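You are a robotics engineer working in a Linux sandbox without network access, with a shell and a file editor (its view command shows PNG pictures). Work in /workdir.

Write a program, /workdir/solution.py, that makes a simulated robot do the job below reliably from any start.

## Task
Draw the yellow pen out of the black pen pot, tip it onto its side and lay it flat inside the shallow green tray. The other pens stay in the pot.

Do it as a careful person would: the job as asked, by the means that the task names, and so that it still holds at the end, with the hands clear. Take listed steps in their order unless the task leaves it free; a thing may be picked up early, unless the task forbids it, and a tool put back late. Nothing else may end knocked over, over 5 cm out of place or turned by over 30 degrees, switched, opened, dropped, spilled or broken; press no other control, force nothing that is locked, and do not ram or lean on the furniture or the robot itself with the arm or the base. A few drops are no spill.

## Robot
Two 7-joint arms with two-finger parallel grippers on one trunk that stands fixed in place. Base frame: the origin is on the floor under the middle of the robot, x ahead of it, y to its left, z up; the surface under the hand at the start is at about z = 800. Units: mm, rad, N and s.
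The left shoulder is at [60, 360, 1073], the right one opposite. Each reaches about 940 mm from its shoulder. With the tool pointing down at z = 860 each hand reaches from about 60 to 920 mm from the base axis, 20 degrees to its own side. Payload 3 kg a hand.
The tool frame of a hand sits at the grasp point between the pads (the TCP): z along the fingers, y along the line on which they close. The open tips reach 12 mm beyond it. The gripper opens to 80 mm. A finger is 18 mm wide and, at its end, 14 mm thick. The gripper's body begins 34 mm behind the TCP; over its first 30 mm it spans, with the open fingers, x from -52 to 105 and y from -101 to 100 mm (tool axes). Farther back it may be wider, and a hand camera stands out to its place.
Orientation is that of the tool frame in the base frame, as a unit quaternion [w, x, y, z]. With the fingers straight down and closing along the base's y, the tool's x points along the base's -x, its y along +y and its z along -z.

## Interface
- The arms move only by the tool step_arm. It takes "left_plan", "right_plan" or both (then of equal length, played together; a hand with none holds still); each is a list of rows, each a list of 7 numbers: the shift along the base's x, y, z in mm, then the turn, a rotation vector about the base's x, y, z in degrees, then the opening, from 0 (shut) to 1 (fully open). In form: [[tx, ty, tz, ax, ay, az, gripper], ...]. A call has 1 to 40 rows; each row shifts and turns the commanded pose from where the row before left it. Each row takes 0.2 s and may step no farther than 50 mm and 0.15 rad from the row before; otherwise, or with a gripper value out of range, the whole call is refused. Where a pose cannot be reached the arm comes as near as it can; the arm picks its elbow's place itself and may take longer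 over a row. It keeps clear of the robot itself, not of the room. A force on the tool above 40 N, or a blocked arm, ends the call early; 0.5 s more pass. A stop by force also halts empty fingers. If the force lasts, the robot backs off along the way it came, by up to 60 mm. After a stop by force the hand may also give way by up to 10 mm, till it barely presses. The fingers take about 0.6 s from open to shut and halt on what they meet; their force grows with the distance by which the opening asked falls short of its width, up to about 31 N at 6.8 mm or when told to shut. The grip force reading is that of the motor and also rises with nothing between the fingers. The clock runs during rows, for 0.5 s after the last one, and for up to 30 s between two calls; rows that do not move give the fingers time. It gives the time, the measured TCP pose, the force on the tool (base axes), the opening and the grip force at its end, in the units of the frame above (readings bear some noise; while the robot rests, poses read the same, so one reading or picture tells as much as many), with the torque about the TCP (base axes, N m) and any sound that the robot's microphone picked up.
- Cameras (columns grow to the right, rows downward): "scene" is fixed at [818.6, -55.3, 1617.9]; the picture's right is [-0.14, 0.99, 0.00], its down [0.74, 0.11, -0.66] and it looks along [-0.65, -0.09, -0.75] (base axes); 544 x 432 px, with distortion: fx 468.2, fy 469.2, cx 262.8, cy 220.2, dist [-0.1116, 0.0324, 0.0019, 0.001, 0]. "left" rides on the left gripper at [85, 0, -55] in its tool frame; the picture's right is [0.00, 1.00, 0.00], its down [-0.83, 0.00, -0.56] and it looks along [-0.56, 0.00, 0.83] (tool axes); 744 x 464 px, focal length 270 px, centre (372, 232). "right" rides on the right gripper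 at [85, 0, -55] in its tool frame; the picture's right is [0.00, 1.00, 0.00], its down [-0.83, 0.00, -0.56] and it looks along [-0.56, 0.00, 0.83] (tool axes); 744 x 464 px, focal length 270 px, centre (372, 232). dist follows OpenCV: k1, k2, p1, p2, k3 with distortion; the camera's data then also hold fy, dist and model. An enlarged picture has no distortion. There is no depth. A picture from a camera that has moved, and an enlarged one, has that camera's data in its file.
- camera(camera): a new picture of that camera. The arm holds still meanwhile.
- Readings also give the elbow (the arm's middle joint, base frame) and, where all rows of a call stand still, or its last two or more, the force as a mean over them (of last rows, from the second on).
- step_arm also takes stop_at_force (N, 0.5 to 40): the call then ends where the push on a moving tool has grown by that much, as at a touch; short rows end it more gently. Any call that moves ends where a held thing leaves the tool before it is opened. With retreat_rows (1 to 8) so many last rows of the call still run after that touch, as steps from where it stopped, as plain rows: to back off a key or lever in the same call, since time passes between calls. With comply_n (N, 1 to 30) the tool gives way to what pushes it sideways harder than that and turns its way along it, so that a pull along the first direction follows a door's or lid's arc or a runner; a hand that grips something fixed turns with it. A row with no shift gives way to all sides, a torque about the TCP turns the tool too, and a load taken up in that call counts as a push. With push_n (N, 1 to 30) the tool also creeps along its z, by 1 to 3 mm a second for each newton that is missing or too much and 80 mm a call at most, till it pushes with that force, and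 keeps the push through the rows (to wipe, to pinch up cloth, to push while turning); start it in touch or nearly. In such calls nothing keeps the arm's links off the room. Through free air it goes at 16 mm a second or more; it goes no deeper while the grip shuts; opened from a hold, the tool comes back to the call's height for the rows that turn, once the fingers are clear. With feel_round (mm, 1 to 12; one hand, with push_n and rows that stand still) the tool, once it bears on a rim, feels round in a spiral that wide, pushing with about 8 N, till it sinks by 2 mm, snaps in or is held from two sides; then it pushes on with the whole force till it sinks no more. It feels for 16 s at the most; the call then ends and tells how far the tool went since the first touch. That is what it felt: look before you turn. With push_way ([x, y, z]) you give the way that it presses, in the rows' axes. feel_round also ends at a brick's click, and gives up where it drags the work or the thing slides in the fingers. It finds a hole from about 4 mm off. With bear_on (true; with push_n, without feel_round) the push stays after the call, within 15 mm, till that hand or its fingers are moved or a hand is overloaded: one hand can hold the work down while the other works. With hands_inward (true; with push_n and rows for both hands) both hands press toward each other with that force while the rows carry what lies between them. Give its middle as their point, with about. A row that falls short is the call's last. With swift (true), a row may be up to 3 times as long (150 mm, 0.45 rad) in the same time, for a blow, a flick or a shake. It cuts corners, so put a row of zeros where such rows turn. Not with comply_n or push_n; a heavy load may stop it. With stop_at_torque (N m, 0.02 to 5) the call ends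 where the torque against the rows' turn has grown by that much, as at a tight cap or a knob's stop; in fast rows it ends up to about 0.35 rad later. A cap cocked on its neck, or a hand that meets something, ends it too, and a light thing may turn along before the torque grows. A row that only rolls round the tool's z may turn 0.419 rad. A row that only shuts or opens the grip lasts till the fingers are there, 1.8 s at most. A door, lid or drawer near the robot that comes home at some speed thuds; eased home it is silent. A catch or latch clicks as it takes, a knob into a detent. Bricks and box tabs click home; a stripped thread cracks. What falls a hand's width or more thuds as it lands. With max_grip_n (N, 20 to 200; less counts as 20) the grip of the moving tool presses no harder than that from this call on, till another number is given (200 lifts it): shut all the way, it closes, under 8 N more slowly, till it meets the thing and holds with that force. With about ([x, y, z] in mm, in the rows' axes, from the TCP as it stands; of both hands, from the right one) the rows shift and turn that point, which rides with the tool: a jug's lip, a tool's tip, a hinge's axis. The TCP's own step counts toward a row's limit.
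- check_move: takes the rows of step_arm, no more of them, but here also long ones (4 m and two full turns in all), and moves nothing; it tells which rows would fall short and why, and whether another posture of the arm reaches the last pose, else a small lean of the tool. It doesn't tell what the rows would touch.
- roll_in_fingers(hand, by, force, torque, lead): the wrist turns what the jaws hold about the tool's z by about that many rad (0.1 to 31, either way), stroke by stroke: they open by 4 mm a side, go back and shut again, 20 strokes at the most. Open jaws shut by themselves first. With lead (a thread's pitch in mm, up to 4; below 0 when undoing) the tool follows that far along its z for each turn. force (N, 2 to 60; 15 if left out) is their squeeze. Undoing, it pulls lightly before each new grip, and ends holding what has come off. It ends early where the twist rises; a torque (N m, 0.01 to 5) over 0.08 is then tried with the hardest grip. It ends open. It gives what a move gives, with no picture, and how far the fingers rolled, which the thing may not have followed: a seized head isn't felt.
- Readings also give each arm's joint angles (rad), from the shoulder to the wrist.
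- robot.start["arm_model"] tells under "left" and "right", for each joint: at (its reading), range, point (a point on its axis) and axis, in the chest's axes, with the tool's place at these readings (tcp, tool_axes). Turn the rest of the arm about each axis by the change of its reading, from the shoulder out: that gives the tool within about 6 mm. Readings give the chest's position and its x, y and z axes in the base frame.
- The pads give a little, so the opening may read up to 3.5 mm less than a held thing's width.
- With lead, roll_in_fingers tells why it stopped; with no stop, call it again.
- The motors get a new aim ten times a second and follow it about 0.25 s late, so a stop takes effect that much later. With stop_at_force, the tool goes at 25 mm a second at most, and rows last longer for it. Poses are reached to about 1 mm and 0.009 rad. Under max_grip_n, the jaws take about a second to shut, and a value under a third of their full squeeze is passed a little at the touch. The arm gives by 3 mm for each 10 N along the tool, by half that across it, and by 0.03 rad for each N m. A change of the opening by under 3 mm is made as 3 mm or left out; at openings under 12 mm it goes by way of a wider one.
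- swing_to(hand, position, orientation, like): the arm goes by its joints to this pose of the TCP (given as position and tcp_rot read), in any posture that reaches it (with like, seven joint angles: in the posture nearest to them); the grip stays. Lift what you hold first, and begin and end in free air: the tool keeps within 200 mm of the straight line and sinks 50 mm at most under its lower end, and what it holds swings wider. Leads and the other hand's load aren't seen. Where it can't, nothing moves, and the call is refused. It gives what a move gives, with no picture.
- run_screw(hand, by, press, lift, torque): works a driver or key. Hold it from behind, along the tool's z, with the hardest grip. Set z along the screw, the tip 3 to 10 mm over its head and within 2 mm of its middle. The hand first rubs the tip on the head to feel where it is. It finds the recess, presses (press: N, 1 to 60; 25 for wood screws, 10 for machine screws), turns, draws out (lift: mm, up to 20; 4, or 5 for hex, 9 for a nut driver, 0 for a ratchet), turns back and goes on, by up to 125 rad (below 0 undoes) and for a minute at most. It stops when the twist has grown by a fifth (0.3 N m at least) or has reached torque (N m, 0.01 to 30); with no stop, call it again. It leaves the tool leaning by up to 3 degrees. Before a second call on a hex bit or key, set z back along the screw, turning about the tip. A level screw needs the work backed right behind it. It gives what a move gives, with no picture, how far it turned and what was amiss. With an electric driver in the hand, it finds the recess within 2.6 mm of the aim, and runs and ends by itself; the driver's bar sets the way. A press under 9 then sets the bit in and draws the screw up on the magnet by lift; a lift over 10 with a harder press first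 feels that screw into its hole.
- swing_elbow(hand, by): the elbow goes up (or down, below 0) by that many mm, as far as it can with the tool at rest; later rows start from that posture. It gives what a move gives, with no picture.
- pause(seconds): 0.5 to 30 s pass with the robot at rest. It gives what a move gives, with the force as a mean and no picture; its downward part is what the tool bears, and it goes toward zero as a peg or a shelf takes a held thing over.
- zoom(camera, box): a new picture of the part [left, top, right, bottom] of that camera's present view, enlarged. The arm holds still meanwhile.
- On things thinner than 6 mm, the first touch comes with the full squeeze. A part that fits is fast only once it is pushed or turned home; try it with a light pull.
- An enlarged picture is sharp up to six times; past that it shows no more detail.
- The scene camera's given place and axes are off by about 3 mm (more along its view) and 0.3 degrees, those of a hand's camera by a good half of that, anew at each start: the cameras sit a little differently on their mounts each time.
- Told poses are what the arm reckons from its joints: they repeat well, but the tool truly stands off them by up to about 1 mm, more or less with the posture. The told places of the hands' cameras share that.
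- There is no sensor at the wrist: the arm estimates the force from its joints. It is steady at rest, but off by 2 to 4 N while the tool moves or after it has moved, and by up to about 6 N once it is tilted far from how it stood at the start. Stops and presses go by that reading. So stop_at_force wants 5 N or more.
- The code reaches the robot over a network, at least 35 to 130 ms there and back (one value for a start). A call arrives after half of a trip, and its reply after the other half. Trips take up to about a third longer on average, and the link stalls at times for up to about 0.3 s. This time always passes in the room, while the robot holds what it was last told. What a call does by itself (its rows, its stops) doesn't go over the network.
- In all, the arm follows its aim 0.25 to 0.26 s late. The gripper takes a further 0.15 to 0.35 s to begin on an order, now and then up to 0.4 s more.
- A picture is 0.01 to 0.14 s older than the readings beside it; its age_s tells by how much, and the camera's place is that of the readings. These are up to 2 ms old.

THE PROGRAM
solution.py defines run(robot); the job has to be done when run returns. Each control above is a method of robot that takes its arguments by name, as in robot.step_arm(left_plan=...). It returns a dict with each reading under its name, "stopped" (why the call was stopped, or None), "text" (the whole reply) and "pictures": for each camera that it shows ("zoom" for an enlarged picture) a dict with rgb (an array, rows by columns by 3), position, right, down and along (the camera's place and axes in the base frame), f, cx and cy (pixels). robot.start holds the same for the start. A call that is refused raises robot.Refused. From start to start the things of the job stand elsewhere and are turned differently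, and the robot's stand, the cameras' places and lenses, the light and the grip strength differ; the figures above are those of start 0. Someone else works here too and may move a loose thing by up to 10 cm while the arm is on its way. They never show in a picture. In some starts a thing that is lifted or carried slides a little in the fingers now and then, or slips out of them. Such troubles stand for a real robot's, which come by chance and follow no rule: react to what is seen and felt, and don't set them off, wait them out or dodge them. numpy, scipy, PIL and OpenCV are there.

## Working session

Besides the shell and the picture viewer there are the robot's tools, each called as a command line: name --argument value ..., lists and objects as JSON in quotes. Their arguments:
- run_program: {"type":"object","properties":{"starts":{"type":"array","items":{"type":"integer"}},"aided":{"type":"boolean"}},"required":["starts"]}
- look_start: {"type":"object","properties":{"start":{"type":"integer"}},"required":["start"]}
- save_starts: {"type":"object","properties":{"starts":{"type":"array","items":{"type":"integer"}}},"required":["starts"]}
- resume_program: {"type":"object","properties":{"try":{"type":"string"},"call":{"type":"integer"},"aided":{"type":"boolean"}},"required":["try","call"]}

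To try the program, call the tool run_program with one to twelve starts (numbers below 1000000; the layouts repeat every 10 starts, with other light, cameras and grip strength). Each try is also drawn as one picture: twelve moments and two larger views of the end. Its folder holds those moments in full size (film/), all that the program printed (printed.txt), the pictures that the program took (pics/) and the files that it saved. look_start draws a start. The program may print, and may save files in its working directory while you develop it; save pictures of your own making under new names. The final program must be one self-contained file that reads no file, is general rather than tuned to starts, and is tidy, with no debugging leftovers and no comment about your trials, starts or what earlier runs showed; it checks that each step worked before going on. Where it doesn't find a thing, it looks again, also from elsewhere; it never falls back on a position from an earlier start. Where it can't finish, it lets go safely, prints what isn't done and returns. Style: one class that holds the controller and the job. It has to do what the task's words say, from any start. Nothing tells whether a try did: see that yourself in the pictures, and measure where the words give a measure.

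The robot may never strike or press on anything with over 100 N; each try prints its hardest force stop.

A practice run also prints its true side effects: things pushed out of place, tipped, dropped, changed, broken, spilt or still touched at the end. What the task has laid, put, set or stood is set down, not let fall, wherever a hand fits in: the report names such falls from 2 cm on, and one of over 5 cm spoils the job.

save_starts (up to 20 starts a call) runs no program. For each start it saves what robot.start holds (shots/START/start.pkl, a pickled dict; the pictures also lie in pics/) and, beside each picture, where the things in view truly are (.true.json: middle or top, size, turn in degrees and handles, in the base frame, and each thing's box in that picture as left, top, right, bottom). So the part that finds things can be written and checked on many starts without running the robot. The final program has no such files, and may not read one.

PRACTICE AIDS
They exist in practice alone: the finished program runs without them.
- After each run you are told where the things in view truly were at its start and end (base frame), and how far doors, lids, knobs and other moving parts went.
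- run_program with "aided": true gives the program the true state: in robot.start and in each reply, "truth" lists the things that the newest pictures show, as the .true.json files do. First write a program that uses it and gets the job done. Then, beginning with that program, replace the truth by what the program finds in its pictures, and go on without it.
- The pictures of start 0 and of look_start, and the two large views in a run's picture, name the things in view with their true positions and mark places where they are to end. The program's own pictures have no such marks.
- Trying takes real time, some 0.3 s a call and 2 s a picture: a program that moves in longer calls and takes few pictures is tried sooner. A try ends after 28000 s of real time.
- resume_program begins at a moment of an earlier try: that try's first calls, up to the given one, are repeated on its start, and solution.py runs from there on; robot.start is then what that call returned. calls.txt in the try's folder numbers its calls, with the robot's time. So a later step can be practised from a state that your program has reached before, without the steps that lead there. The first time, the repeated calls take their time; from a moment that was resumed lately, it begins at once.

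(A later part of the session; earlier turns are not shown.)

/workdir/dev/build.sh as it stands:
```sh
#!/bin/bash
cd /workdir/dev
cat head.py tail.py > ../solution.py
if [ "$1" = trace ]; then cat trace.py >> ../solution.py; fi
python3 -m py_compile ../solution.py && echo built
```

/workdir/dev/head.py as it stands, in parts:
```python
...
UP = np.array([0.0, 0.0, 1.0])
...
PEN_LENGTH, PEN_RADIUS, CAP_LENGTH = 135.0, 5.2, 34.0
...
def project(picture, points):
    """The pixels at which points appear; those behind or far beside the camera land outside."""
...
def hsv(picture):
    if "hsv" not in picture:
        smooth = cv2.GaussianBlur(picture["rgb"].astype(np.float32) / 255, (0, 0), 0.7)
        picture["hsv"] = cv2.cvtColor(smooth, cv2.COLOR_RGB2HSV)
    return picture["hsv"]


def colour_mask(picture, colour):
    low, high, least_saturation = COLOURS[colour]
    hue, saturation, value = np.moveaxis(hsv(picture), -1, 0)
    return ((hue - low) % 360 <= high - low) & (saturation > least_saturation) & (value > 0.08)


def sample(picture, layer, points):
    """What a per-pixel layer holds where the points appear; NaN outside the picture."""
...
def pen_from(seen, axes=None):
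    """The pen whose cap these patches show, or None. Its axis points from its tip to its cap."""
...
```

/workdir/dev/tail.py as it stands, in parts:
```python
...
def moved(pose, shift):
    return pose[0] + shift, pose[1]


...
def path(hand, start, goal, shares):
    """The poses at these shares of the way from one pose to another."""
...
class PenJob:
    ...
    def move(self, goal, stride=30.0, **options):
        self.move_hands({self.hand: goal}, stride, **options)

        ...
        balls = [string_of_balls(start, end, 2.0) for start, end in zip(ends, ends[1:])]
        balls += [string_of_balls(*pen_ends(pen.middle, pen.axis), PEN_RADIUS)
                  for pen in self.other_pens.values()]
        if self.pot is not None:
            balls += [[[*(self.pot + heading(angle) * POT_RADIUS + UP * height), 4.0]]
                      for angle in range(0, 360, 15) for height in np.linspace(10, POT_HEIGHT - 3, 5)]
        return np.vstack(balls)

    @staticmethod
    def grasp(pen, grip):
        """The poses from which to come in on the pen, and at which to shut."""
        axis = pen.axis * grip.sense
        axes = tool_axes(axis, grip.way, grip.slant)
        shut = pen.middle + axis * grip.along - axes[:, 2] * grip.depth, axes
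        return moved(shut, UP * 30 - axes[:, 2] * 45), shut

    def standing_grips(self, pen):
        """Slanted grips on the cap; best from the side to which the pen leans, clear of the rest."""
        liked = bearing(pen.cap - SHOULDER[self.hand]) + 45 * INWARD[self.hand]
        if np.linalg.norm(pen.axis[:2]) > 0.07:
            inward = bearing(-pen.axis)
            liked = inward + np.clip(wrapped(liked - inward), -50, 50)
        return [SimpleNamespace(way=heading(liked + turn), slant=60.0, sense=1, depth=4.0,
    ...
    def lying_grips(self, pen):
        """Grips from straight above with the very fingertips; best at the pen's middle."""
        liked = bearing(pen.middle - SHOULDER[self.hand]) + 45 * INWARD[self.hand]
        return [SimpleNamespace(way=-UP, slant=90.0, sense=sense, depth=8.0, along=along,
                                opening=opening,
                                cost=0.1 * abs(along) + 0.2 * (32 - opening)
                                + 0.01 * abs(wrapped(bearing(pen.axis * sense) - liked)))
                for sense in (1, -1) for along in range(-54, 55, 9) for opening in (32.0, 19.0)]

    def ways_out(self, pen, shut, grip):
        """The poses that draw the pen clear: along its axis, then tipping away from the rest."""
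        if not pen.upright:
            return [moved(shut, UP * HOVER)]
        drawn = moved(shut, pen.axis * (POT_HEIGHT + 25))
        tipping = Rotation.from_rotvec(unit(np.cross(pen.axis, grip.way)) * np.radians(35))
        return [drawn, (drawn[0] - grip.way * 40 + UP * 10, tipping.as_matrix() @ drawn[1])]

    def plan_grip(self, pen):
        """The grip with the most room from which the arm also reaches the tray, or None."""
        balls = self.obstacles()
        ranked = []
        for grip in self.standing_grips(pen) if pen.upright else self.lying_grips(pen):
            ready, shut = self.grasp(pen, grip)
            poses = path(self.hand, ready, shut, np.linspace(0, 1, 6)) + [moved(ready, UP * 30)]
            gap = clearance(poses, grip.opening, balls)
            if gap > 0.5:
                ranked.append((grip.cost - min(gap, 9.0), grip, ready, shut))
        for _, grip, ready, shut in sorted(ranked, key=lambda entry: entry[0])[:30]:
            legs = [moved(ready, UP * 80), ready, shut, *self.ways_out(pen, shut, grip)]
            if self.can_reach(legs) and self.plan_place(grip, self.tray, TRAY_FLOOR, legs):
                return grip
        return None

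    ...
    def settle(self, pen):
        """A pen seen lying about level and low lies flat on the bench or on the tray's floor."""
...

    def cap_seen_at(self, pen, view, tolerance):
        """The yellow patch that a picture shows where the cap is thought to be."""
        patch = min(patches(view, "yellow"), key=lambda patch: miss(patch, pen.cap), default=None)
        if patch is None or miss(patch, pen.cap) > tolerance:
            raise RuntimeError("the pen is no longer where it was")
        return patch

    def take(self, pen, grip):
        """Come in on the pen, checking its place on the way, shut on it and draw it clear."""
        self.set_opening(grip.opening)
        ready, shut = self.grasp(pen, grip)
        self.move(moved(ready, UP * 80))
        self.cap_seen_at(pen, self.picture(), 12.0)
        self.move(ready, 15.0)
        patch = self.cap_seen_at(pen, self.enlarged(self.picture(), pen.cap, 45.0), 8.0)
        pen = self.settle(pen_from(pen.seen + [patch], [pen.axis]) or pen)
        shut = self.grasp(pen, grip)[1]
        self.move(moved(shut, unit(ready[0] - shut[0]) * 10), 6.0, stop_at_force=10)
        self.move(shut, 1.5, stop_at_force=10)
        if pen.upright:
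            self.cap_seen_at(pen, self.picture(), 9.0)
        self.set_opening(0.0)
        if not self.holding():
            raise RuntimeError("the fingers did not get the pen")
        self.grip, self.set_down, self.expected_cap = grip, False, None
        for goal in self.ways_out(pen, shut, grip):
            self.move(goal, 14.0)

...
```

run_program --starts '[15,21]' --aided true

```text
start 15: the program ran to its end; ended at 174 s after 135 calls; force stops 0; side effects: none; picture: runs/005_start15/film.png
truly, at the start (base frame, mm): gel pen middle [375.0, 120.0, 871.0], turned 0.0 degrees; key tray middle [341.0, -294.0, 812.0], turned 146.0 degrees; water jug middle [576.0, 240.0, 865.0], turned -180.0 degrees; foam dauber middle [650.0, 20.0, 842.0], turned 90.0 degrees; medal middle [540.0, 125.0, 806.0], turned 90.0 degrees; jewellery dish middle [540.0, 100.0, 809.0], turned 90.0 degrees; ring middle [540.0, 75.0, 808.0], turned 90.0 degrees; ultrasonic cleaner power button middle [770.0, 187.0, 824.0], slid to -0.0 (shut 0.0, open 2.0); ultrasonic cleaner lid middle [865.0, 220.0, 908.0], turned to -0.0 degrees (shut 0.0, open 95.0); uv curing lamp start button middle [784.0, -360.0, 912.0], slid to -0.0 (shut 0.0, open 2.0); transfer coaster middle [550.0, -70.0, 815.0], turned 90.0 degrees; gel pen middle [350.0, 146.0, 871.0], turned 90.0 degrees; gel pen middle [350.0, 95.0, 871.0], turned -90.0 degrees; transfer coaster middle [550.0, -70.0, 809.0], turned 90.0 degrees; transfer coaster middle [550.0, -70.0, 803.0], turned 90.0 degrees; ultrasonic cleaner middle [865.0, 220.0, 852.0], turned -90.0 degrees
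truly, at the end (base frame, mm): gel pen middle [375.0, 120.0, 871.0], turned 0.0 degrees; key tray middle [341.0, -294.0, 812.0], turned 146.0 degrees; gel pen middle [350.0, 95.0, 871.0], turned -90.0 degrees; gel pen middle [350.0, 146.0, 871.0], turned 90.0 degrees; gel pen middle [325.0, 120.0, 871.0], turned 180.0 degrees; pen pot middle [350.0, 120.0, 843.0], turned 90.0 degrees; medal middle [540.0, 125.0, 806.0], turned 90.0 degrees; ring middle [540.0, 75.0, 808.0], turned 90.0 degrees; jewellery dish middle [540.0, 100.0, 809.0], turned 90.0 degrees; water jug middle [576.0, 240.0, 865.0], turned -180.0 degrees; transfer coaster middle [550.0, -70.0, 815.0], turned 90.0 degrees; transfer coaster middle [550.0, -70.0, 809.0], turned 90.0 degrees; foam dauber middle [650.0, 20.0, 842.0], turned 90.0 degrees; transfer coaster middle [550.0, -70.0, 803.0], turned 90.0 degrees; sponge middle [520.0, 380.0, 815.0]; resin mould middle [520.0, -190.0, 807.0], turned 90.0 degrees
truly, parts that move: ultrasonic cleaner power button slides from 0 (shut) to 2 (open) mm: -0 at the start, -0 to -0 on the way, -0 at the end; ultrasonic cleaner lid turns from 0 (shut) to 95 (open) degrees: -0 at the start, -0 to -0 on the way, -0 at the end; uv curing lamp start button slides from 0 (shut) to 2 (open) mm: -0 at the start, -0 to -0 on the way, -0 at the end; glue gun switch turns from 0 (shut) to 50 (open) degrees: 0 at the start, 0 to 0 on the way, 0 at the end
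Setback: the pen is no longer where it was.
Setback: the pen is no longer where it was.
Setback: the pen is no longer where it was.
Setback: the pen is no longer where it was.
Setback: the pen is no longer where it was.
Setback: the pen is no longer where it was.
Setback: the pen is no longer where it was.
Setback: the pen is no longer where it was.
Setback: the pen is no longer where it was.
Setback: the pen is no longer where it was.
Not done: the yellow pen is not seen lying in the tray, as the pen is no longer where it was.

start 21: the program ran to its end; ended at 170 s after 135 calls; force stops 0; side effects: none; picture: runs/005_start21/film.png
truly, at the start (base frame, mm): gel pen middle [425.0, 120.0, 871.0], turned 0.0 degrees; key tray middle [346.0, -58.0, 812.0], turned 176.0 degrees; water jug middle [626.0, 240.0, 865.0], turned -180.0 degrees; heat press switch middle [750.0, -95.0, 825.0], turned to -0.0 degrees (shut 0.0, open 50.0); gel pen middle [400.0, 146.0, 871.0], turned 90.0 degrees; paint dish middle [710.0, -130.0, 807.0], turned 90.0 degrees; uv curing lamp timer dial middle [900.0, -300.0, 959.0], turned to 0.0 degrees (shut 0.0, open 150.0); transfer coaster middle [600.0, -70.0, 815.0], turned 90.0 degrees; transfer coaster middle [600.0, -70.0, 809.0], turned 90.0 degrees; wooden plaque middle [690.0, -260.0, 809.0], turned 90.0 degrees; gel pen middle [400.0, 95.0, 871.0], turned -90.0 degrees; gel pen middle [375.0, 120.0, 871.0], turned 180.0 degrees; resin mould middle [570.0, -190.0, 807.0], turned 90.0 degrees; transfer coaster middle [600.0, -70.0, 803.0], turned 90.0 degrees; heat press platen middle [953.0, -30.0, 987.0], turned to 70.0 degrees (shut 0.0, open 70.0); uv curing lamp start button middle [834.0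, -360.0, 912.0], slid to -0.0 (shut 0.0, open 2.0)
truly, at the end (base frame, mm): gel pen middle [425.0, 120.0, 871.0], turned 0.0 degrees; key tray middle [346.0, -58.0, 812.0], turned 176.0 degrees; gel pen middle [400.0, 95.0, 871.0], turned -90.0 degrees; gel pen middle [400.0, 146.0, 871.0], turned 90.0 degrees; gel pen middle [375.0, 120.0, 871.0], turned 180.0 degrees; pen pot middle [400.0, 120.0, 843.0], turned 90.0 degrees; ring middle [590.0, 75.0, 808.0], turned 90.0 degrees; jewellery dish middle [590.0, 100.0, 809.0], turned 90.0 degrees; medal middle [590.0, 125.0, 806.0], turned 90.0 degrees; water jug middle [626.0, 240.0, 865.0], turned -180.0 degrees; transfer coaster middle [600.0, -70.0, 815.0], turned 90.0 degrees; transfer coaster middle [600.0, -70.0, 809.0], turned 90.0 degrees; transfer coaster middle [600.0, -70.0, 803.0], turned 90.0 degrees; foam dauber middle [700.0, 20.0, 842.0], turned 90.0 degrees; resin mould middle [570.0, -190.0, 807.0], turned 90.0 degrees; sponge middle [570.0, 380.0, 815.0]
truly, parts that move: heat press switch turns from 0 (shut) to 50 (open) degrees: -0 at the start, -0 to -0 on the way, -0 at the end; uv curing lamp timer dial turns from 0 (shut) to 150 (open) degrees: 0 at the start, 0 to 0 on the way, 0 at the end; heat press platen turns from 0 (shut) to 70 (open) degrees: 70 at the start, 70 to 70 on the way, 70 at the end; uv curing lamp start button slides from 0 (shut) to 2 (open) mm: -0 at the start, -0 to -0 on the way, -0 at the end; glue gun switch turns from 0 (shut) to 50 (open) degrees: 0 at the start, 0 to 0 on the way, 0 at the end
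Setback: the pen is no longer where it was.
Setback: the pen is no longer where it was.
Setback: the pen is no longer where it was.
Setback: the pen is no longer where it was.
Setback: the pen is no longer where it was.
Setback: the pen is no longer where it was.
Setback: the pen is no longer where it was.
Setback: the pen is no longer where it was.
Setback: the pen is no longer where it was.
Setback: the pen is no longer where it was.
Not done: the yellow pen is not seen lying in the tray, as the pen is no longer where it was.
```

```bash
cd /workdir/dev; head -24 ../runs/005_start15/trace.txt | cut -c1-170; cat > lp.py <<'E'
import json,glob,cv2,numpy as np
def load(f):
    p={k:(np.array(v) if isinstance(v,list) else v) for k,v in json.load(open(f[:-4]+'.json')).items()}
    p['rgb']=cv2.imread(f)[...,::-1].copy(); return p
def pics(d): return sorted(glob.glob(f'/workdir/runs/{d}/pics/*.png'))
E
python3 -c "
import lp,head as V,numpy as np
for f in lp.pics('005_start15')[6:12]:
    p=lp.load(f); print(f[-14:],V.project(p,np.array([383.,120,921])).round())"
```

```text
1 l 2.8 [330.4, 179.6, 1170.2] w 80.0 q [ 0.4 -0.8  0.1  2.5  0.1  1.4  0.5]  
1 r 2.8 [329.7, -180.2, 1169.4] w 80.0 q [ 0.2 -0.8  0.3  2.5  0.2  1.4  0.4]  
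2 camera right
     TRUE key tray [([341.0, -294.0, 812.0], 146.0, 0)]
     TRUE pen pot [([350.0, 120.0, 843.0], 90.0, 0)]
     TRUE gel pen [([375.0, 120.0, 871.0], 0.0, 9)]
3 camera left
4 camera scene
5 l 6.1 [340.0, 519.9, 1174.9] w 80.0 q [ 0.4 -1.  -0.6  2.5 -0.5  1.6 -0.8]  
7 r 8.7 [355.3, 90.8, 1063.6] w 80.0 q [ 0.4 -0.   0.6  2.1  0.   1.1  0.2]  
8 camera right
9 zoom right
11 r 12.8 [406.1, 86.4, 1064.3] w 80.0 q [ 0.4  0.1  0.6  2.  -0.   1.1 -1.3]  
12 camera right
13 zoom right
  >> inspect ([377.8, 123.2, 873.2], [0.13, -0.03, 0.99], 2, ['orange', 'red', 'green'], [351.7, 127.8, 800.0])
  >> plan_place ([347.2, -290.8, 804.0], -35, 1)
  >> plan_grip (135, 47.5, 32.0, 1)
16 r 15.3 [406.0, 86.5, 1064.3] w 32.0 q [ 0.4  0.1  0.6  2.  -0.   1.1 -1.3]  
17 r 18.7 [416.9, 91.8, 1049.6] w 32.0 q [ 0.1  0.3  0.5  2.   1.   1.4 -2.1]  
18 camera right
PRINT Setback: the pen is no longer where it was.
20 r 25.4 [357.1, 93.8, 1068.1] w 32.0 q [ 0.4 -0.   0.6  2.1  0.   1.1  0.2]  
21 camera right
/009_right.png [[373. 224.]]
s/010_zoom.png [[376. 238.]]
/013_right.png [[372. 221.]]
s/014_zoom.png [[370. 239.]]
/020_right.png [[364.   7.]]
/025_right.png [[371. 216.]]
```

```bash
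cd /workdir/dev; python3 - <<'E'
s=open('tail.py').read()
def rep(a,b):
    global s
    assert s.count(a)==1,(s.count(a),a)
    s=s.replace(a,b)
rep('''        """The poses from which to come in on the pen, and at which to shut."""''','''        """The poses clear above the pen, close before it, and at which to shut."""''')
rep('''        return moved(shut, UP * 30 - axes[:, 2] * 45), shut
''','''        return (moved(shut, UP * 85 - axes[:, 2] * 80), moved(shut, UP * 30 - axes[:, 2] * 45), shut)
''')
rep('''            ready, shut = self.grasp(pen, grip)
            poses = path(self.hand, ready, shut, np.linspace(0, 1, 6)) + [moved(ready, UP * 30)]
''','''            above, ready, shut = self.grasp(pen, grip)
            poses = [above, *path(self.hand, ready, shut, np.linspace(0, 1, 6))]
''')
rep('''                ranked.append((grip.cost - min(gap, 9.0), grip, ready, shut))
        for _, grip, ready, shut in sorted(ranked, key=lambda entry: entry[0])[:30]:
            legs = [moved(ready, UP * 80), ready, shut, *self.ways_out(pen, shut, grip)]
''','''                ranked.append((grip.cost - min(gap, 9.0), grip))
        for _, grip in sorted(ranked, key=lambda entry: entry[0])[:30]:
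            legs = list(self.grasp(pen, grip))
            legs += self.ways_out(pen, legs[-1], grip)
''')
rep('''    def cap_seen_at(self, pen, view, tolerance):
        """The yellow patch that a picture shows where the cap is thought to be."""
''','''    @staticmethod
    def cap_seen_at(pen, view, tolerance):
        """The yellow patch where the cap is thought to be; None if the picture doesn't reach there."""
        ends = pen.cap + np.outer([-1, 1], pen.axis) * (CAP_LENGTH / 2 + tolerance)
        if np.isnan(sample(view, view["rgb"][..., 0], ends)).any():
            return None
''')
rep('''        ready, shut = self.grasp(pen, grip)
        self.move(moved(ready, UP * 80))
''','''        above, ready, _ = self.grasp(pen, grip)
        self.move(above)
''')
rep('''        pen = self.settle(pen_from(pen.seen + [patch], [pen.axis]) or pen)
        shut = self.grasp(pen, grip)[1]
''','''        if patch:
            pen = self.settle(pen_from(pen.seen + [patch], [pen.axis]) or pen)
        shut = self.grasp(pen, grip)[-1]
''')
rep('''cost=0.1 * abs(along) + 0.2 * (32 - opening)
''','''cost=0.1 * abs(along) + 0.2 * (32 - opening) - 0.3 * sense
''')
open('tail.py','w').write(s)
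E
./build.sh trace
```

```text
built
```

run_program --starts '[15,21]'

```text
start 15: the program ran to its end; ended at 99 s after 96 calls; force stops 0; side effects: none; picture: runs/006_start15/film.png
truly, at the start (base frame, mm): gel pen middle [375.0, 120.0, 871.0], turned 0.0 degrees; key tray middle [341.0, -294.0, 812.0], turned 146.0 degrees; water jug middle [576.0, 240.0, 865.0], turned -180.0 degrees; foam dauber middle [650.0, 20.0, 842.0], turned 90.0 degrees; medal middle [540.0, 125.0, 806.0], turned 90.0 degrees; jewellery dish middle [540.0, 100.0, 809.0], turned 90.0 degrees; ring middle [540.0, 75.0, 808.0], turned 90.0 degrees; ultrasonic cleaner power button middle [770.0, 187.0, 824.0], slid to -0.0 (shut 0.0, open 2.0); ultrasonic cleaner lid middle [865.0, 220.0, 908.0], turned to -0.0 degrees (shut 0.0, open 95.0); uv curing lamp start button middle [784.0, -360.0, 912.0], slid to -0.0 (shut 0.0, open 2.0); transfer coaster middle [550.0, -70.0, 815.0], turned 90.0 degrees; gel pen middle [350.0, 146.0, 871.0], turned 90.0 degrees; gel pen middle [350.0, 95.0, 871.0], turned -90.0 degrees; transfer coaster middle [550.0, -70.0, 809.0], turned 90.0 degrees; transfer coaster middle [550.0, -70.0, 803.0], turned 90.0 degrees; ultrasonic cleaner middle [865.0, 220.0, 852.0], turned -90.0 degrees
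truly, at the end (base frame, mm): gel pen middle [359.0, -445.0, 805.0], turned -92.0 degrees; key tray middle [341.0, -294.0, 812.0], turned 146.0 degrees; art board middle [550.0, -440.0, 812.0], turned 90.0 degrees; art board middle [550.0, -440.0, 807.0], turned 90.0 degrees; coat button middle [379.0, -588.0, 806.0], turned 11.0 degrees; art board middle [550.0, -440.0, 802.0], turned 90.0 degrees; wooden bead middle [322.0, -588.0, 813.0], turned 90.0 degrees; resin mould middle [520.0, -320.0, 807.0], turned 90.0 degrees; letter cube middle [262.0, -586.0, 812.0], turned 106.0 degrees; sorting tray middle [320.0, -620.0, 808.0], turned 90.0 degrees; wooden bead middle [377.0, -653.0, 813.0], turned 90.0 degrees; letter cube middle [321.0, -653.0, 812.0], turned 87.0 degrees; resin mould middle [520.0, -255.0, 807.0], turned 90.0 degrees; filament spool middle [570.0, -620.0, 820.0], turned -90.0 degrees; art board middle [650.0, -440.0, 802.0], turned 90.0 degrees; coat button middle [264.0, -655.0, 806.0], turned 141.0 degrees
truly, parts that move: ultrasonic cleaner power button slides from 0 (shut) to 2 (open) mm: -0 at the start, -0 to -0 on the way, -0 at the end; ultrasonic cleaner lid turns from 0 (shut) to 95 (open) degrees: -0 at the start, -0 to -0 on the way, -0 at the end; uv curing lamp start button slides from 0 (shut) to 2 (open) mm: -0 at the start, -0 to -0 on the way, -0 at the end; heat press switch turns from 0 (shut) to 50 (open) degrees: -0 at the start, -0 to -0 on the way, -0 at the end
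Setback: the tray is no longer under the pen.
Setback: the tray is no longer under the pen.
Setback: the tray is no longer under the pen.
Setback: the tray is no longer under the pen.
Setback: the tray is no longer under the pen.
Setback: the tray is no longer under the pen.
Setback: the tray is no longer under the pen.
Setback: the tray is no longer under the pen.
Setback: the tray is no longer under the pen.
Setback: the tray is no longer under the pen.
Not done: the yellow pen is not seen lying in the tray, as the tray is no longer under the pen.

start 21: the program ran to its end; ended at 103 s after 81 calls; force stops 0; side effects: gel pen was pushed out of place; gel pen was pushed out of place; picture: runs/006_start21/film.png
truly, at the start (base frame, mm): gel pen middle [425.0, 120.0, 871.0], turned 0.0 degrees; key tray middle [346.0, -58.0, 812.0], turned 176.0 degrees; water jug middle [626.0, 240.0, 865.0], turned -180.0 degrees; heat press switch middle [750.0, -95.0, 825.0], turned to -0.0 degrees (shut 0.0, open 50.0); gel pen middle [400.0, 146.0, 871.0], turned 90.0 degrees; paint dish middle [710.0, -130.0, 807.0], turned 90.0 degrees; uv curing lamp timer dial middle [900.0, -300.0, 959.0], turned to 0.0 degrees (shut 0.0, open 150.0); transfer coaster middle [600.0, -70.0, 815.0], turned 90.0 degrees; transfer coaster middle [600.0, -70.0, 809.0], turned 90.0 degrees; wooden plaque middle [690.0, -260.0, 809.0], turned 90.0 degrees; gel pen middle [400.0, 95.0, 871.0], turned -90.0 degrees; gel pen middle [375.0, 120.0, 871.0], turned 180.0 degrees; resin mould middle [570.0, -190.0, 807.0], turned 90.0 degrees; transfer coaster middle [600.0, -70.0, 803.0], turned 90.0 degrees; heat press platen middle [953.0, -30.0, 987.0], turned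 to 70.0 degrees (shut 0.0, open 70.0); uv curing lamp start button middle [834.0, -360.0, 912.0], slid to -0.0 (shut 0.0, open 2.0)
truly, at the end (base frame, mm): gel pen middle [348.0, -54.0, 809.0], turned 86.0 degrees; key tray middle [346.0, -57.0, 812.0], turned 176.0 degrees; gel pen middle [405.0, 96.0, 871.0], turned -90.0 degrees; gel pen middle [413.0, 126.0, 862.0], turned 123.0 degrees; gel pen middle [393.0, 132.0, 863.0], turned -163.0 degrees; pen pot middle [402.0, 120.0, 843.0], turned 90.0 degrees; ring middle [590.0, 75.0, 808.0], turned 90.0 degrees; jewellery dish middle [590.0, 100.0, 809.0], turned 90.0 degrees; medal middle [590.0, 125.0, 806.0], turned 90.0 degrees; water jug middle [626.0, 240.0, 865.0], turned -180.0 degrees; transfer coaster middle [600.0, -70.0, 815.0], turned 90.0 degrees; transfer coaster middle [600.0, -70.0, 809.0], turned 90.0 degrees; transfer coaster middle [600.0, -70.0, 803.0], turned 90.0 degrees; foam dauber middle [700.0, 20.0, 842.0], turned 90.0 degrees; sponge middle [570.0, 380.0, 815.0]; resin mould middle [570.0, -190.0, 807.0], turned 90.0 degrees
truly, parts that move: heat press switch turns from 0 (shut) to 50 (open) degrees: -0 at the start, -0 to -0 on the way, -0 at the end; uv curing lamp timer dial turns from 0 (shut) to 150 (open) degrees: 0 at the start, 0 to 0 on the way, 0 at the end; heat press platen turns from 0 (shut) to 70 (open) degrees: 70 at the start, 70 to 70 on the way, 70 at the end; uv curing lamp start button slides from 0 (shut) to 2 (open) mm: -0 at the start, -0 to -0 on the way, -0 at the end; glue gun switch turns from 0 (shut) to 50 (open) degrees: 0 at the start, 0 to 0 on the way, 0 at the end
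The yellow pen lies flat in the green tray.
```

```bash
cd /workdir/dev; grep -vE 'camera|zoom' ../runs/006_start21/trace.txt | cut -c1-200 | head -60; python3 -c "
import lp,cv2,numpy as np
fs=lp.pics('006_start15'); print([f[-13:-4] for f in fs[10:22]])
fs=lp.pics('006_start21'); print([f[-13:-4] for f in fs[6:]])"
```

```text
1 l 3.0 [329.9, 179.1, 1170.4] w 80.0 q [ 0.3 -0.8  0.2  2.5  0.2  1.4  0.4]  
1 r 3.0 [329.9, -180.8, 1170.0] w 80.0 q [ 0.4 -0.8  0.2  2.5  0.1  1.4  0.5]  
5 l 6.2 [340.0, 520.1, 1175.2] w 80.0 q [ 0.2 -0.9 -0.5  2.5 -0.4  1.5 -0.9]  
7 r 9.0 [405.1, 93.7, 1059.3] w 80.0 q [ 0.5  0.1  0.4  2.  -0.   1.1  0.2]  
11 r 12.9 [455.7, 84.8, 1060.3] w 80.0 q [ 0.4  0.2  0.4  1.9 -0.1  1.1 -1.2]  
  >> inspect ([425.8, 122.8, 868.1], [0.15, -0.02, 0.99], 2, ['orange', 'red', 'green'], [400.1, 126.0, 800.0])
  >> plan_place ([349.4, -57.7, 804.0], 176, 1)
  >> plan_grip (135, 47.5, 32.0, 1)
16 r 15.7 [455.7, 84.9, 1060.5] w 31.9 q [ 0.4  0.2  0.4  1.9 -0.1  1.1 -1.2]  
17 r 19.3 [489.4, 69.2, 1032.5] w 31.9 q [ 0.1  0.5  0.5  1.8  0.9  1.5 -2.1]  
19 r 21.1 [465.9, 91.1, 963.7] w 31.9 q [ 0.1  0.6  0.5  1.8  0.9  1.3 -2.2]  
22 r 24.2 [439.7, 115.3, 926.0] w 31.9 q [ 0.2  0.6  0.5  1.8  0.9  1.2 -2.2]  
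23 r 26.1 [433.9, 119.5, 918.7] w 31.9 q [ 0.2  0.6  0.5  1.9  0.9  1.2 -2.2]  
25 r 27.7 [434.0, 119.5, 918.8] w 10.3 q [ 0.2  0.6  0.5  1.9  0.9  1.2 -2.2]  
26 r 29.9 [452.0, 117.0, 1027.8] w 10.3 q [ 0.1  0.5  0.6  1.8  0.9  1.4 -2.1]  
27 r 32.0 [479.2, 88.5, 1036.3] w 10.3 q [ 0.3  0.3  0.4  1.8  0.4  1.2 -1.8]  
  >> plan_place ([349.4, -57.7, 804.0], 176, 1)
29 r 36.7 [300.5, -54.2, 927.4] w 10.3 q [ 0.2 -0.4  0.8  2.9 -0.4  0.3 -1.7]  
  >> tray_below ([346.9, -55.7, 800.0], 176)
31 r 38.6 [299.8, -54.6, 861.2] w 10.3 q [-0.5 -0.3  1.5  2.8 -0.8  0.2 -1.3]  
33 r 40.8 [301.0, -53.5, 830.5] w 10.3 q [-0.8 -0.4  1.8  2.8 -0.8  0.  -1.2]  
34 r 42.5 [300.0, -53.6, 822.5] w 10.3 q [-0.9 -0.4  1.9  2.8 -0.8  0.  -1.2]  
35 r 43.9 [300.1, -53.6, 821.7] w 26.2 q [-0.9 -0.4  1.9  2.8 -0.8  0.  -1.2]  
36 r 46.9 [299.7, -54.1, 1045.3] w 26.2 q [ 0.5 -0.6  0.5  2.8 -0.2  0.7 -2. ]  
38 r 53.9 [228.3, -117.2, 1044.9] w 26.2 q [ 0.3 -1.   0.6  2.8  0.5  1.2 -0.2]  
42 r 57.9 [349.3, -135.4, 1044.7] w 26.2 q [ 0.4 -0.6  0.3  2.7  0.2  1.  -1.6]  
  >> inspect ([349.3, -57.0, 811.1], [-0.98, 0.15, -0.15], 2, ['orange', 'red', 'green'], [400.1, 126.0, 800.0])
  >> plan_place ([346.8, -54.7, 804.0], 176, 1)
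  >> plan_grip (-180, 0, 32.0, 1)
47 r 59.8 [349.4, -135.5, 1044.7] w 32.1 q [ 0.4 -0.6  0.3  2.7  0.2  1.  -1.6]  
48 r 62.7 [336.9, -54.5, 984.0] w 32.1 q [ 0.5 -0.3  0.3  2.7 -0.   0.7 -2.1]  
50 r 64.7 [341.3, -55.3, 893.4] w 32.1 q [ 0.5 -0.1  0.4  2.7 -0.2  0.4 -1.9]  
53 r 68.4 [347.1, -56.4, 828.4] w 32.1 q [ 0.4  0.2  0.3  2.7 -0.4  0.3 -1.9]  
54 r 70.3 [347.2, -56.5, 818.0] w 32.1 q [ 0.5  0.2  0.3  2.7 -0.5  0.3 -1.8]  
55 r 71.8 [347.2, -56.5, 818.0] w 8.6 q [ 0.5  0.2  0.3  2.7 -0.5  0.3 -1.8]  
56 r 73.9 [347.5, -56.6, 923.0] w 8.6 q [ 0.4 -0.2  0.4  2.7 -0.   0.5 -2.2]  
  >> plan_place ([346.8, -54.7, 804.0], 176, 1)
58 r 75.0 [347.0, -54.0, 923.8] w 8.6 q [ 0.5 -0.1  0.4  2.6  0.1  0.6 -2.3]  
  >> tray_below ([348.2, -55.2, 800.0], 176)
60 r 76.8 [346.5, -55.3, 859.0] w 8.6 q [ 0.4  0.1  0.4  2.7 -0.1  0.4 -2.2]  
62 r 79.0 [346.8, -55.1, 826.6] w 8.6 q [ 0.4  0.2  0.3  2.7 -0.2  0.3 -2.1]  
63 r 80.8 [346.9, -54.0, 820.6] w 8.6 q [ 0.5  0.2  0.3  2.7 -0.2  0.3 -2.1]  
64 r 82.1 [347.0, -54.9, 818.6] w 25.6 q [ 0.5  0.2  0.3  2.7 -0.2  0.3 -2.1]  
65 r 85.1 [346.6, -54.4, 1046.2] w 25.6 q [ 0.4 -0.4  0.4  2.5  0.2  1.  -2.4]  
67 r 91.0 [226.7, -115.4, 1044.2] w 25.6 q [ 0.2 -1.   0.7  2.8  0.6  1.3 -0.3]  
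71 r 95.0 [347.7, -131.7, 1045.0] w 25.6 q [ 0.2 -0.6  0.4  2.7  0.3  1.  -1.7]  
  >> inspect ([348.7, -53.0, 808.9], [-0.99, 0.12, -0.11], 2, ['orange', 'red', 'green'], [400.1, 126.0, 800.0])
PRINT The yellow pen lies flat in the green tray.
75 r 99.2 [371.8, 98.5, 1063.0] w 25.6 q [ 0.1  0.   0.9  2.1 -0.   1.1  0.2]  
79 r 103.2 [423.3, 94.1, 1063.5] w 25.6 q [-0.1  0.2  1.   1.9 -0.2  1.1 -1.1]  
['020_right', '023_right', '/024_zoom', '028_right', '037_right', '039_right', '044_right', '046_right', '050_right', '053_right', '057_right', '059_right']
['009_right', '/010_zoom', '013_right', '/014_zoom', '020_right', '023_right', '/024_zoom', '028_right', '035_right', '038_right', '047_right', '/048_zoom', '051_right', '/052_zoom', '058_right', '060_right', '/062_zoom', '070_right', '073_right', '082_right', '/083_zoom', '086_right', '/087_zoom', '091_right', '/092_zoom', '095_right', '/096_zoom']
```

```bash
cd /workdir/dev; cat > mm.py <<'E'
import sys,cv2,numpy as np
ims=[]
for a in sys.argv[1:]:
    d,n=a.split(':')
    for k in n.split(','):
        import glob
        f=glob.glob(f'/workdir/runs/{d}/pics/{int(k):03d}_*.png')[0]
        im=cv2.resize(cv2.imread(f),(446,278),interpolation=cv2.INTER_AREA); cv2.putText(im,d[-4:]+':'+k,(5,20),0,.6,(255,0,255),2); ims.append(im)
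while len(ims)%3: ims.append(ims[0]*0)
cv2.imwrite('/workdir/pics/m.png',np.vstack([np.hstack(ims[i:i+3]) for i in range(0,len(ims),3)]))
E
python3 mm.py 006_start15:39 006_start21:28,35,38,48,52,58,70,92
```

```text
(no output)
```

View /workdir/pics/m.png

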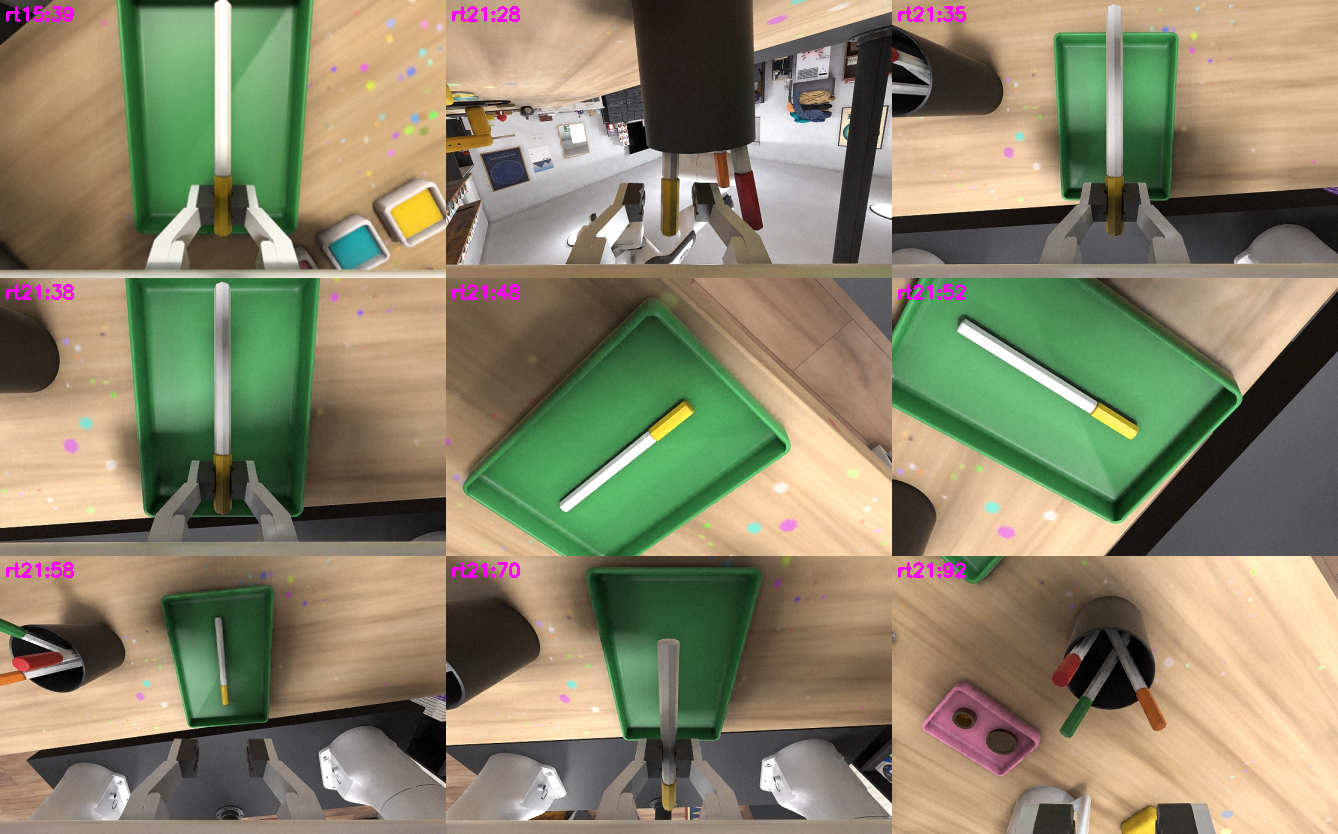

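View /workdir/runs/006_start21/film.png

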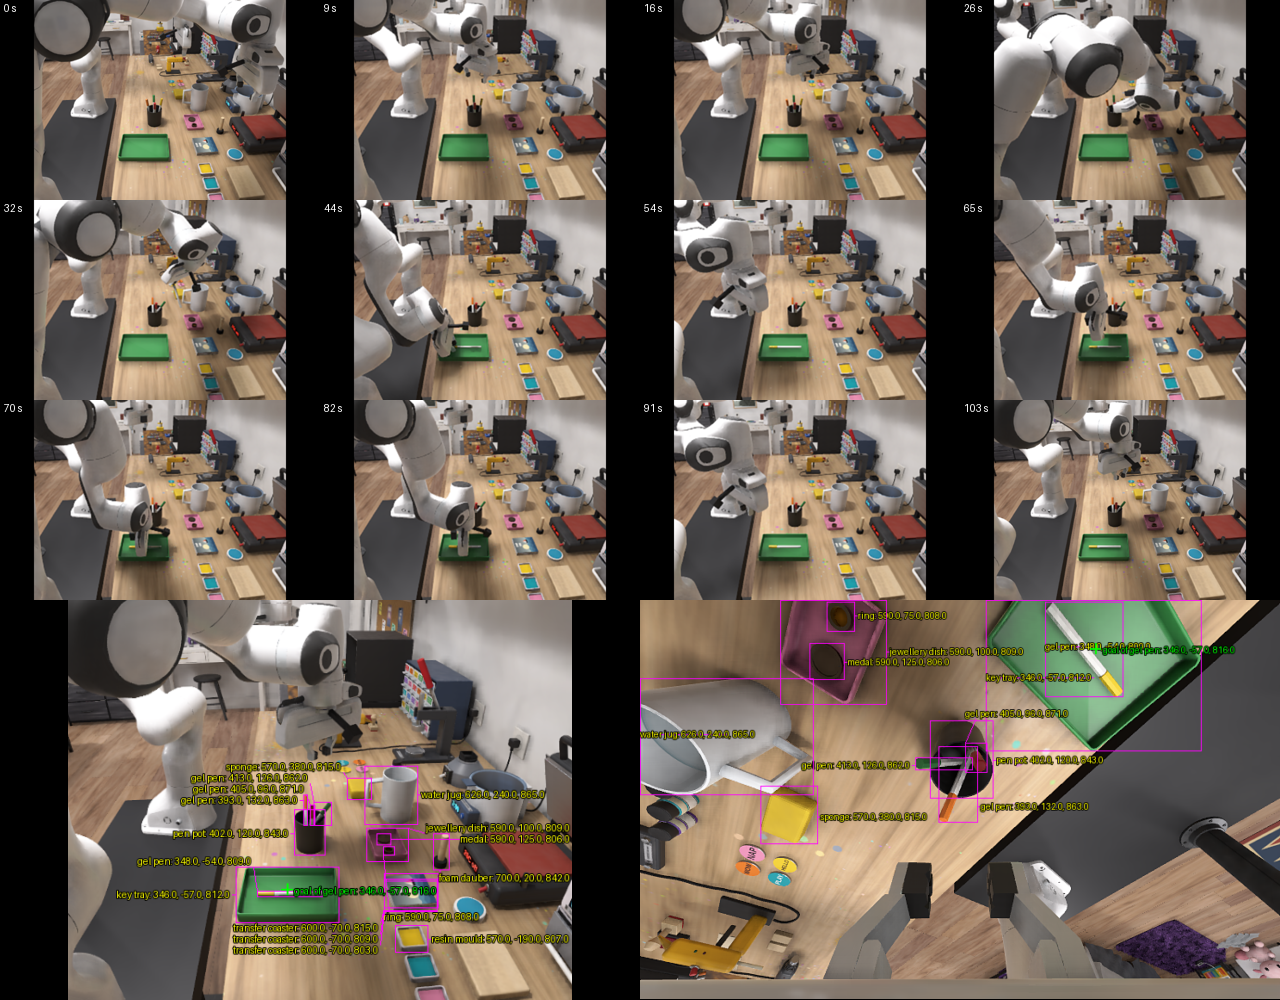

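```bash
cd /workdir/dev; python3 - <<'E'
import lp,head as V,numpy as np,cv2
ims=[]
for k in ('048','052','083','087'):
    p=lp.load(f'/workdir/runs/006_start21/pics/{k}_zoom.png'); H=V.hsv(p)
    c=V.project(p,np.array([298.,-52,809]))[0].astype(int)
    crop=p['rgb'][c[1]-70:c[1]+70,c[0]-70:c[0]+70]; m=V.colour_mask(p,'yellow')[c[1]-70:c[1]+70,c[0]-70:c[0]+70]
    ims.append(np.vstack([crop,np.dstack([m*255]*3).astype('u1')]))
    P=np.array([[298.,-51+t,812] for t in np.arange(-9,10,2)])
    print(k,[(int(a),round(b,2)) for a,b in zip(V.sample(p,H[...,0],P),V.sample(p,H[...,1],P).tolist())])
cv2.imwrite('../pics/m.png',cv2.resize(np.hstack(ims),None,fx=1.5,fy=1.5)[...,::-1])
p=lp.load('/workdir/runs/006_start15/pics/039_right.png'); H=V.hsv(p)[20:300,240:350].reshape(-1,3); print(np.percentile(H,[0.1,1,50,99],axis=0).round(2))
import pickle
for i in range(20):
    s=pickle.load(open(f'/workdir/shots/{i}/start.pkl','rb'))
    o=[]
    for c in('left','right'):
        H=V.hsv(s['pictures'][c])[:200].reshape(-1,3); w=H[(H[:,0]>12)&(H[:,0]<60)&(H[:,1]>.15)&(H[:,1]<.65)&(H[:,2]>.3)]
        o.append('%d/%d %.2f/%.2f'%(*np.percentile(w[:,0],[50,95]),*np.percentile(w[:,1],[50,97])))
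    print(*o,end=' | ')
E
```

```text
048 [(80, 0.67), (50, 0.77), (50, 0.87), (51, 0.76), (51, 0.74), (55, 0.73), (63, 0.6), (128, 0.52), (128, 0.53), (128, 0.53)]
052 [(101, 0.27), (52, 0.7), (51, 0.81), (55, 0.54), (55, 0.55), (55, 0.59), (59, 0.61), (112, 0.43), (130, 0.44), (130, 0.45)]
083 [(128, 0.52), (113, 0.5), (49, 0.73), (49, 0.88), (49, 0.76), (48, 0.76), (52, 0.73), (54, 0.71), (128, 0.54), (129, 0.55)]
087 [(129, 0.43), (117, 0.31), (53, 0.63), (50, 0.79), (59, 0.52), (60, 0.53), (60, 0.56), (60, 0.63), (103, 0.47), (127, 0.44)]
[[113.14   0.23   0.3 ]
 [114.58   0.23   0.39]
 [122.7    0.4    0.65]
 [126.16   0.55   0.75]]
30/32 0.42/0.47 32/35 0.40/0.45 | 34/36 0.29/0.35 32/35 0.30/0.36 | 31/34 0.35/0.41 31/32 0.38/0.44 | 31/34 0.38/0.44 32/34 0.36/0.41 | 36/38 0.31/0.38 33/35 0.36/0.41 | 39/41 0.29/0.35 31/33 0.38/0.43 | 30/32 0.38/0.43 30/32 0.41/0.46 | 35/37 0.38/0.44 33/36 0.45/0.49 | 30/31 0.40/0.45 31/32 0.43/0.47 | 32/34 0.42/0.46 35/37 0.34/0.39 | 37/40 0.33/0.39 36/38 0.35/0.40 | 31/33 0.28/0.35 31/35 0.29/0.35 | 34/35 0.40/0.45 44/50 0.25/0.30 | 34/35 0.38/0.44 35/37 0.35/0.41 | 27/29 0.47/0.52 33/35 0.38/0.43 | 35/38 0.36/0.41 33/35 0.40/0.45 | 33/35 0.41/0.47 33/36 0.40/0.46 | 35/37 0.36/0.41 32/34 0.39/0.44 | 30/32 0.37/0.42 33/35 0.36/0.42 | 31/34 0.34/0.40 30/32 0.34/0.39 | 
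```

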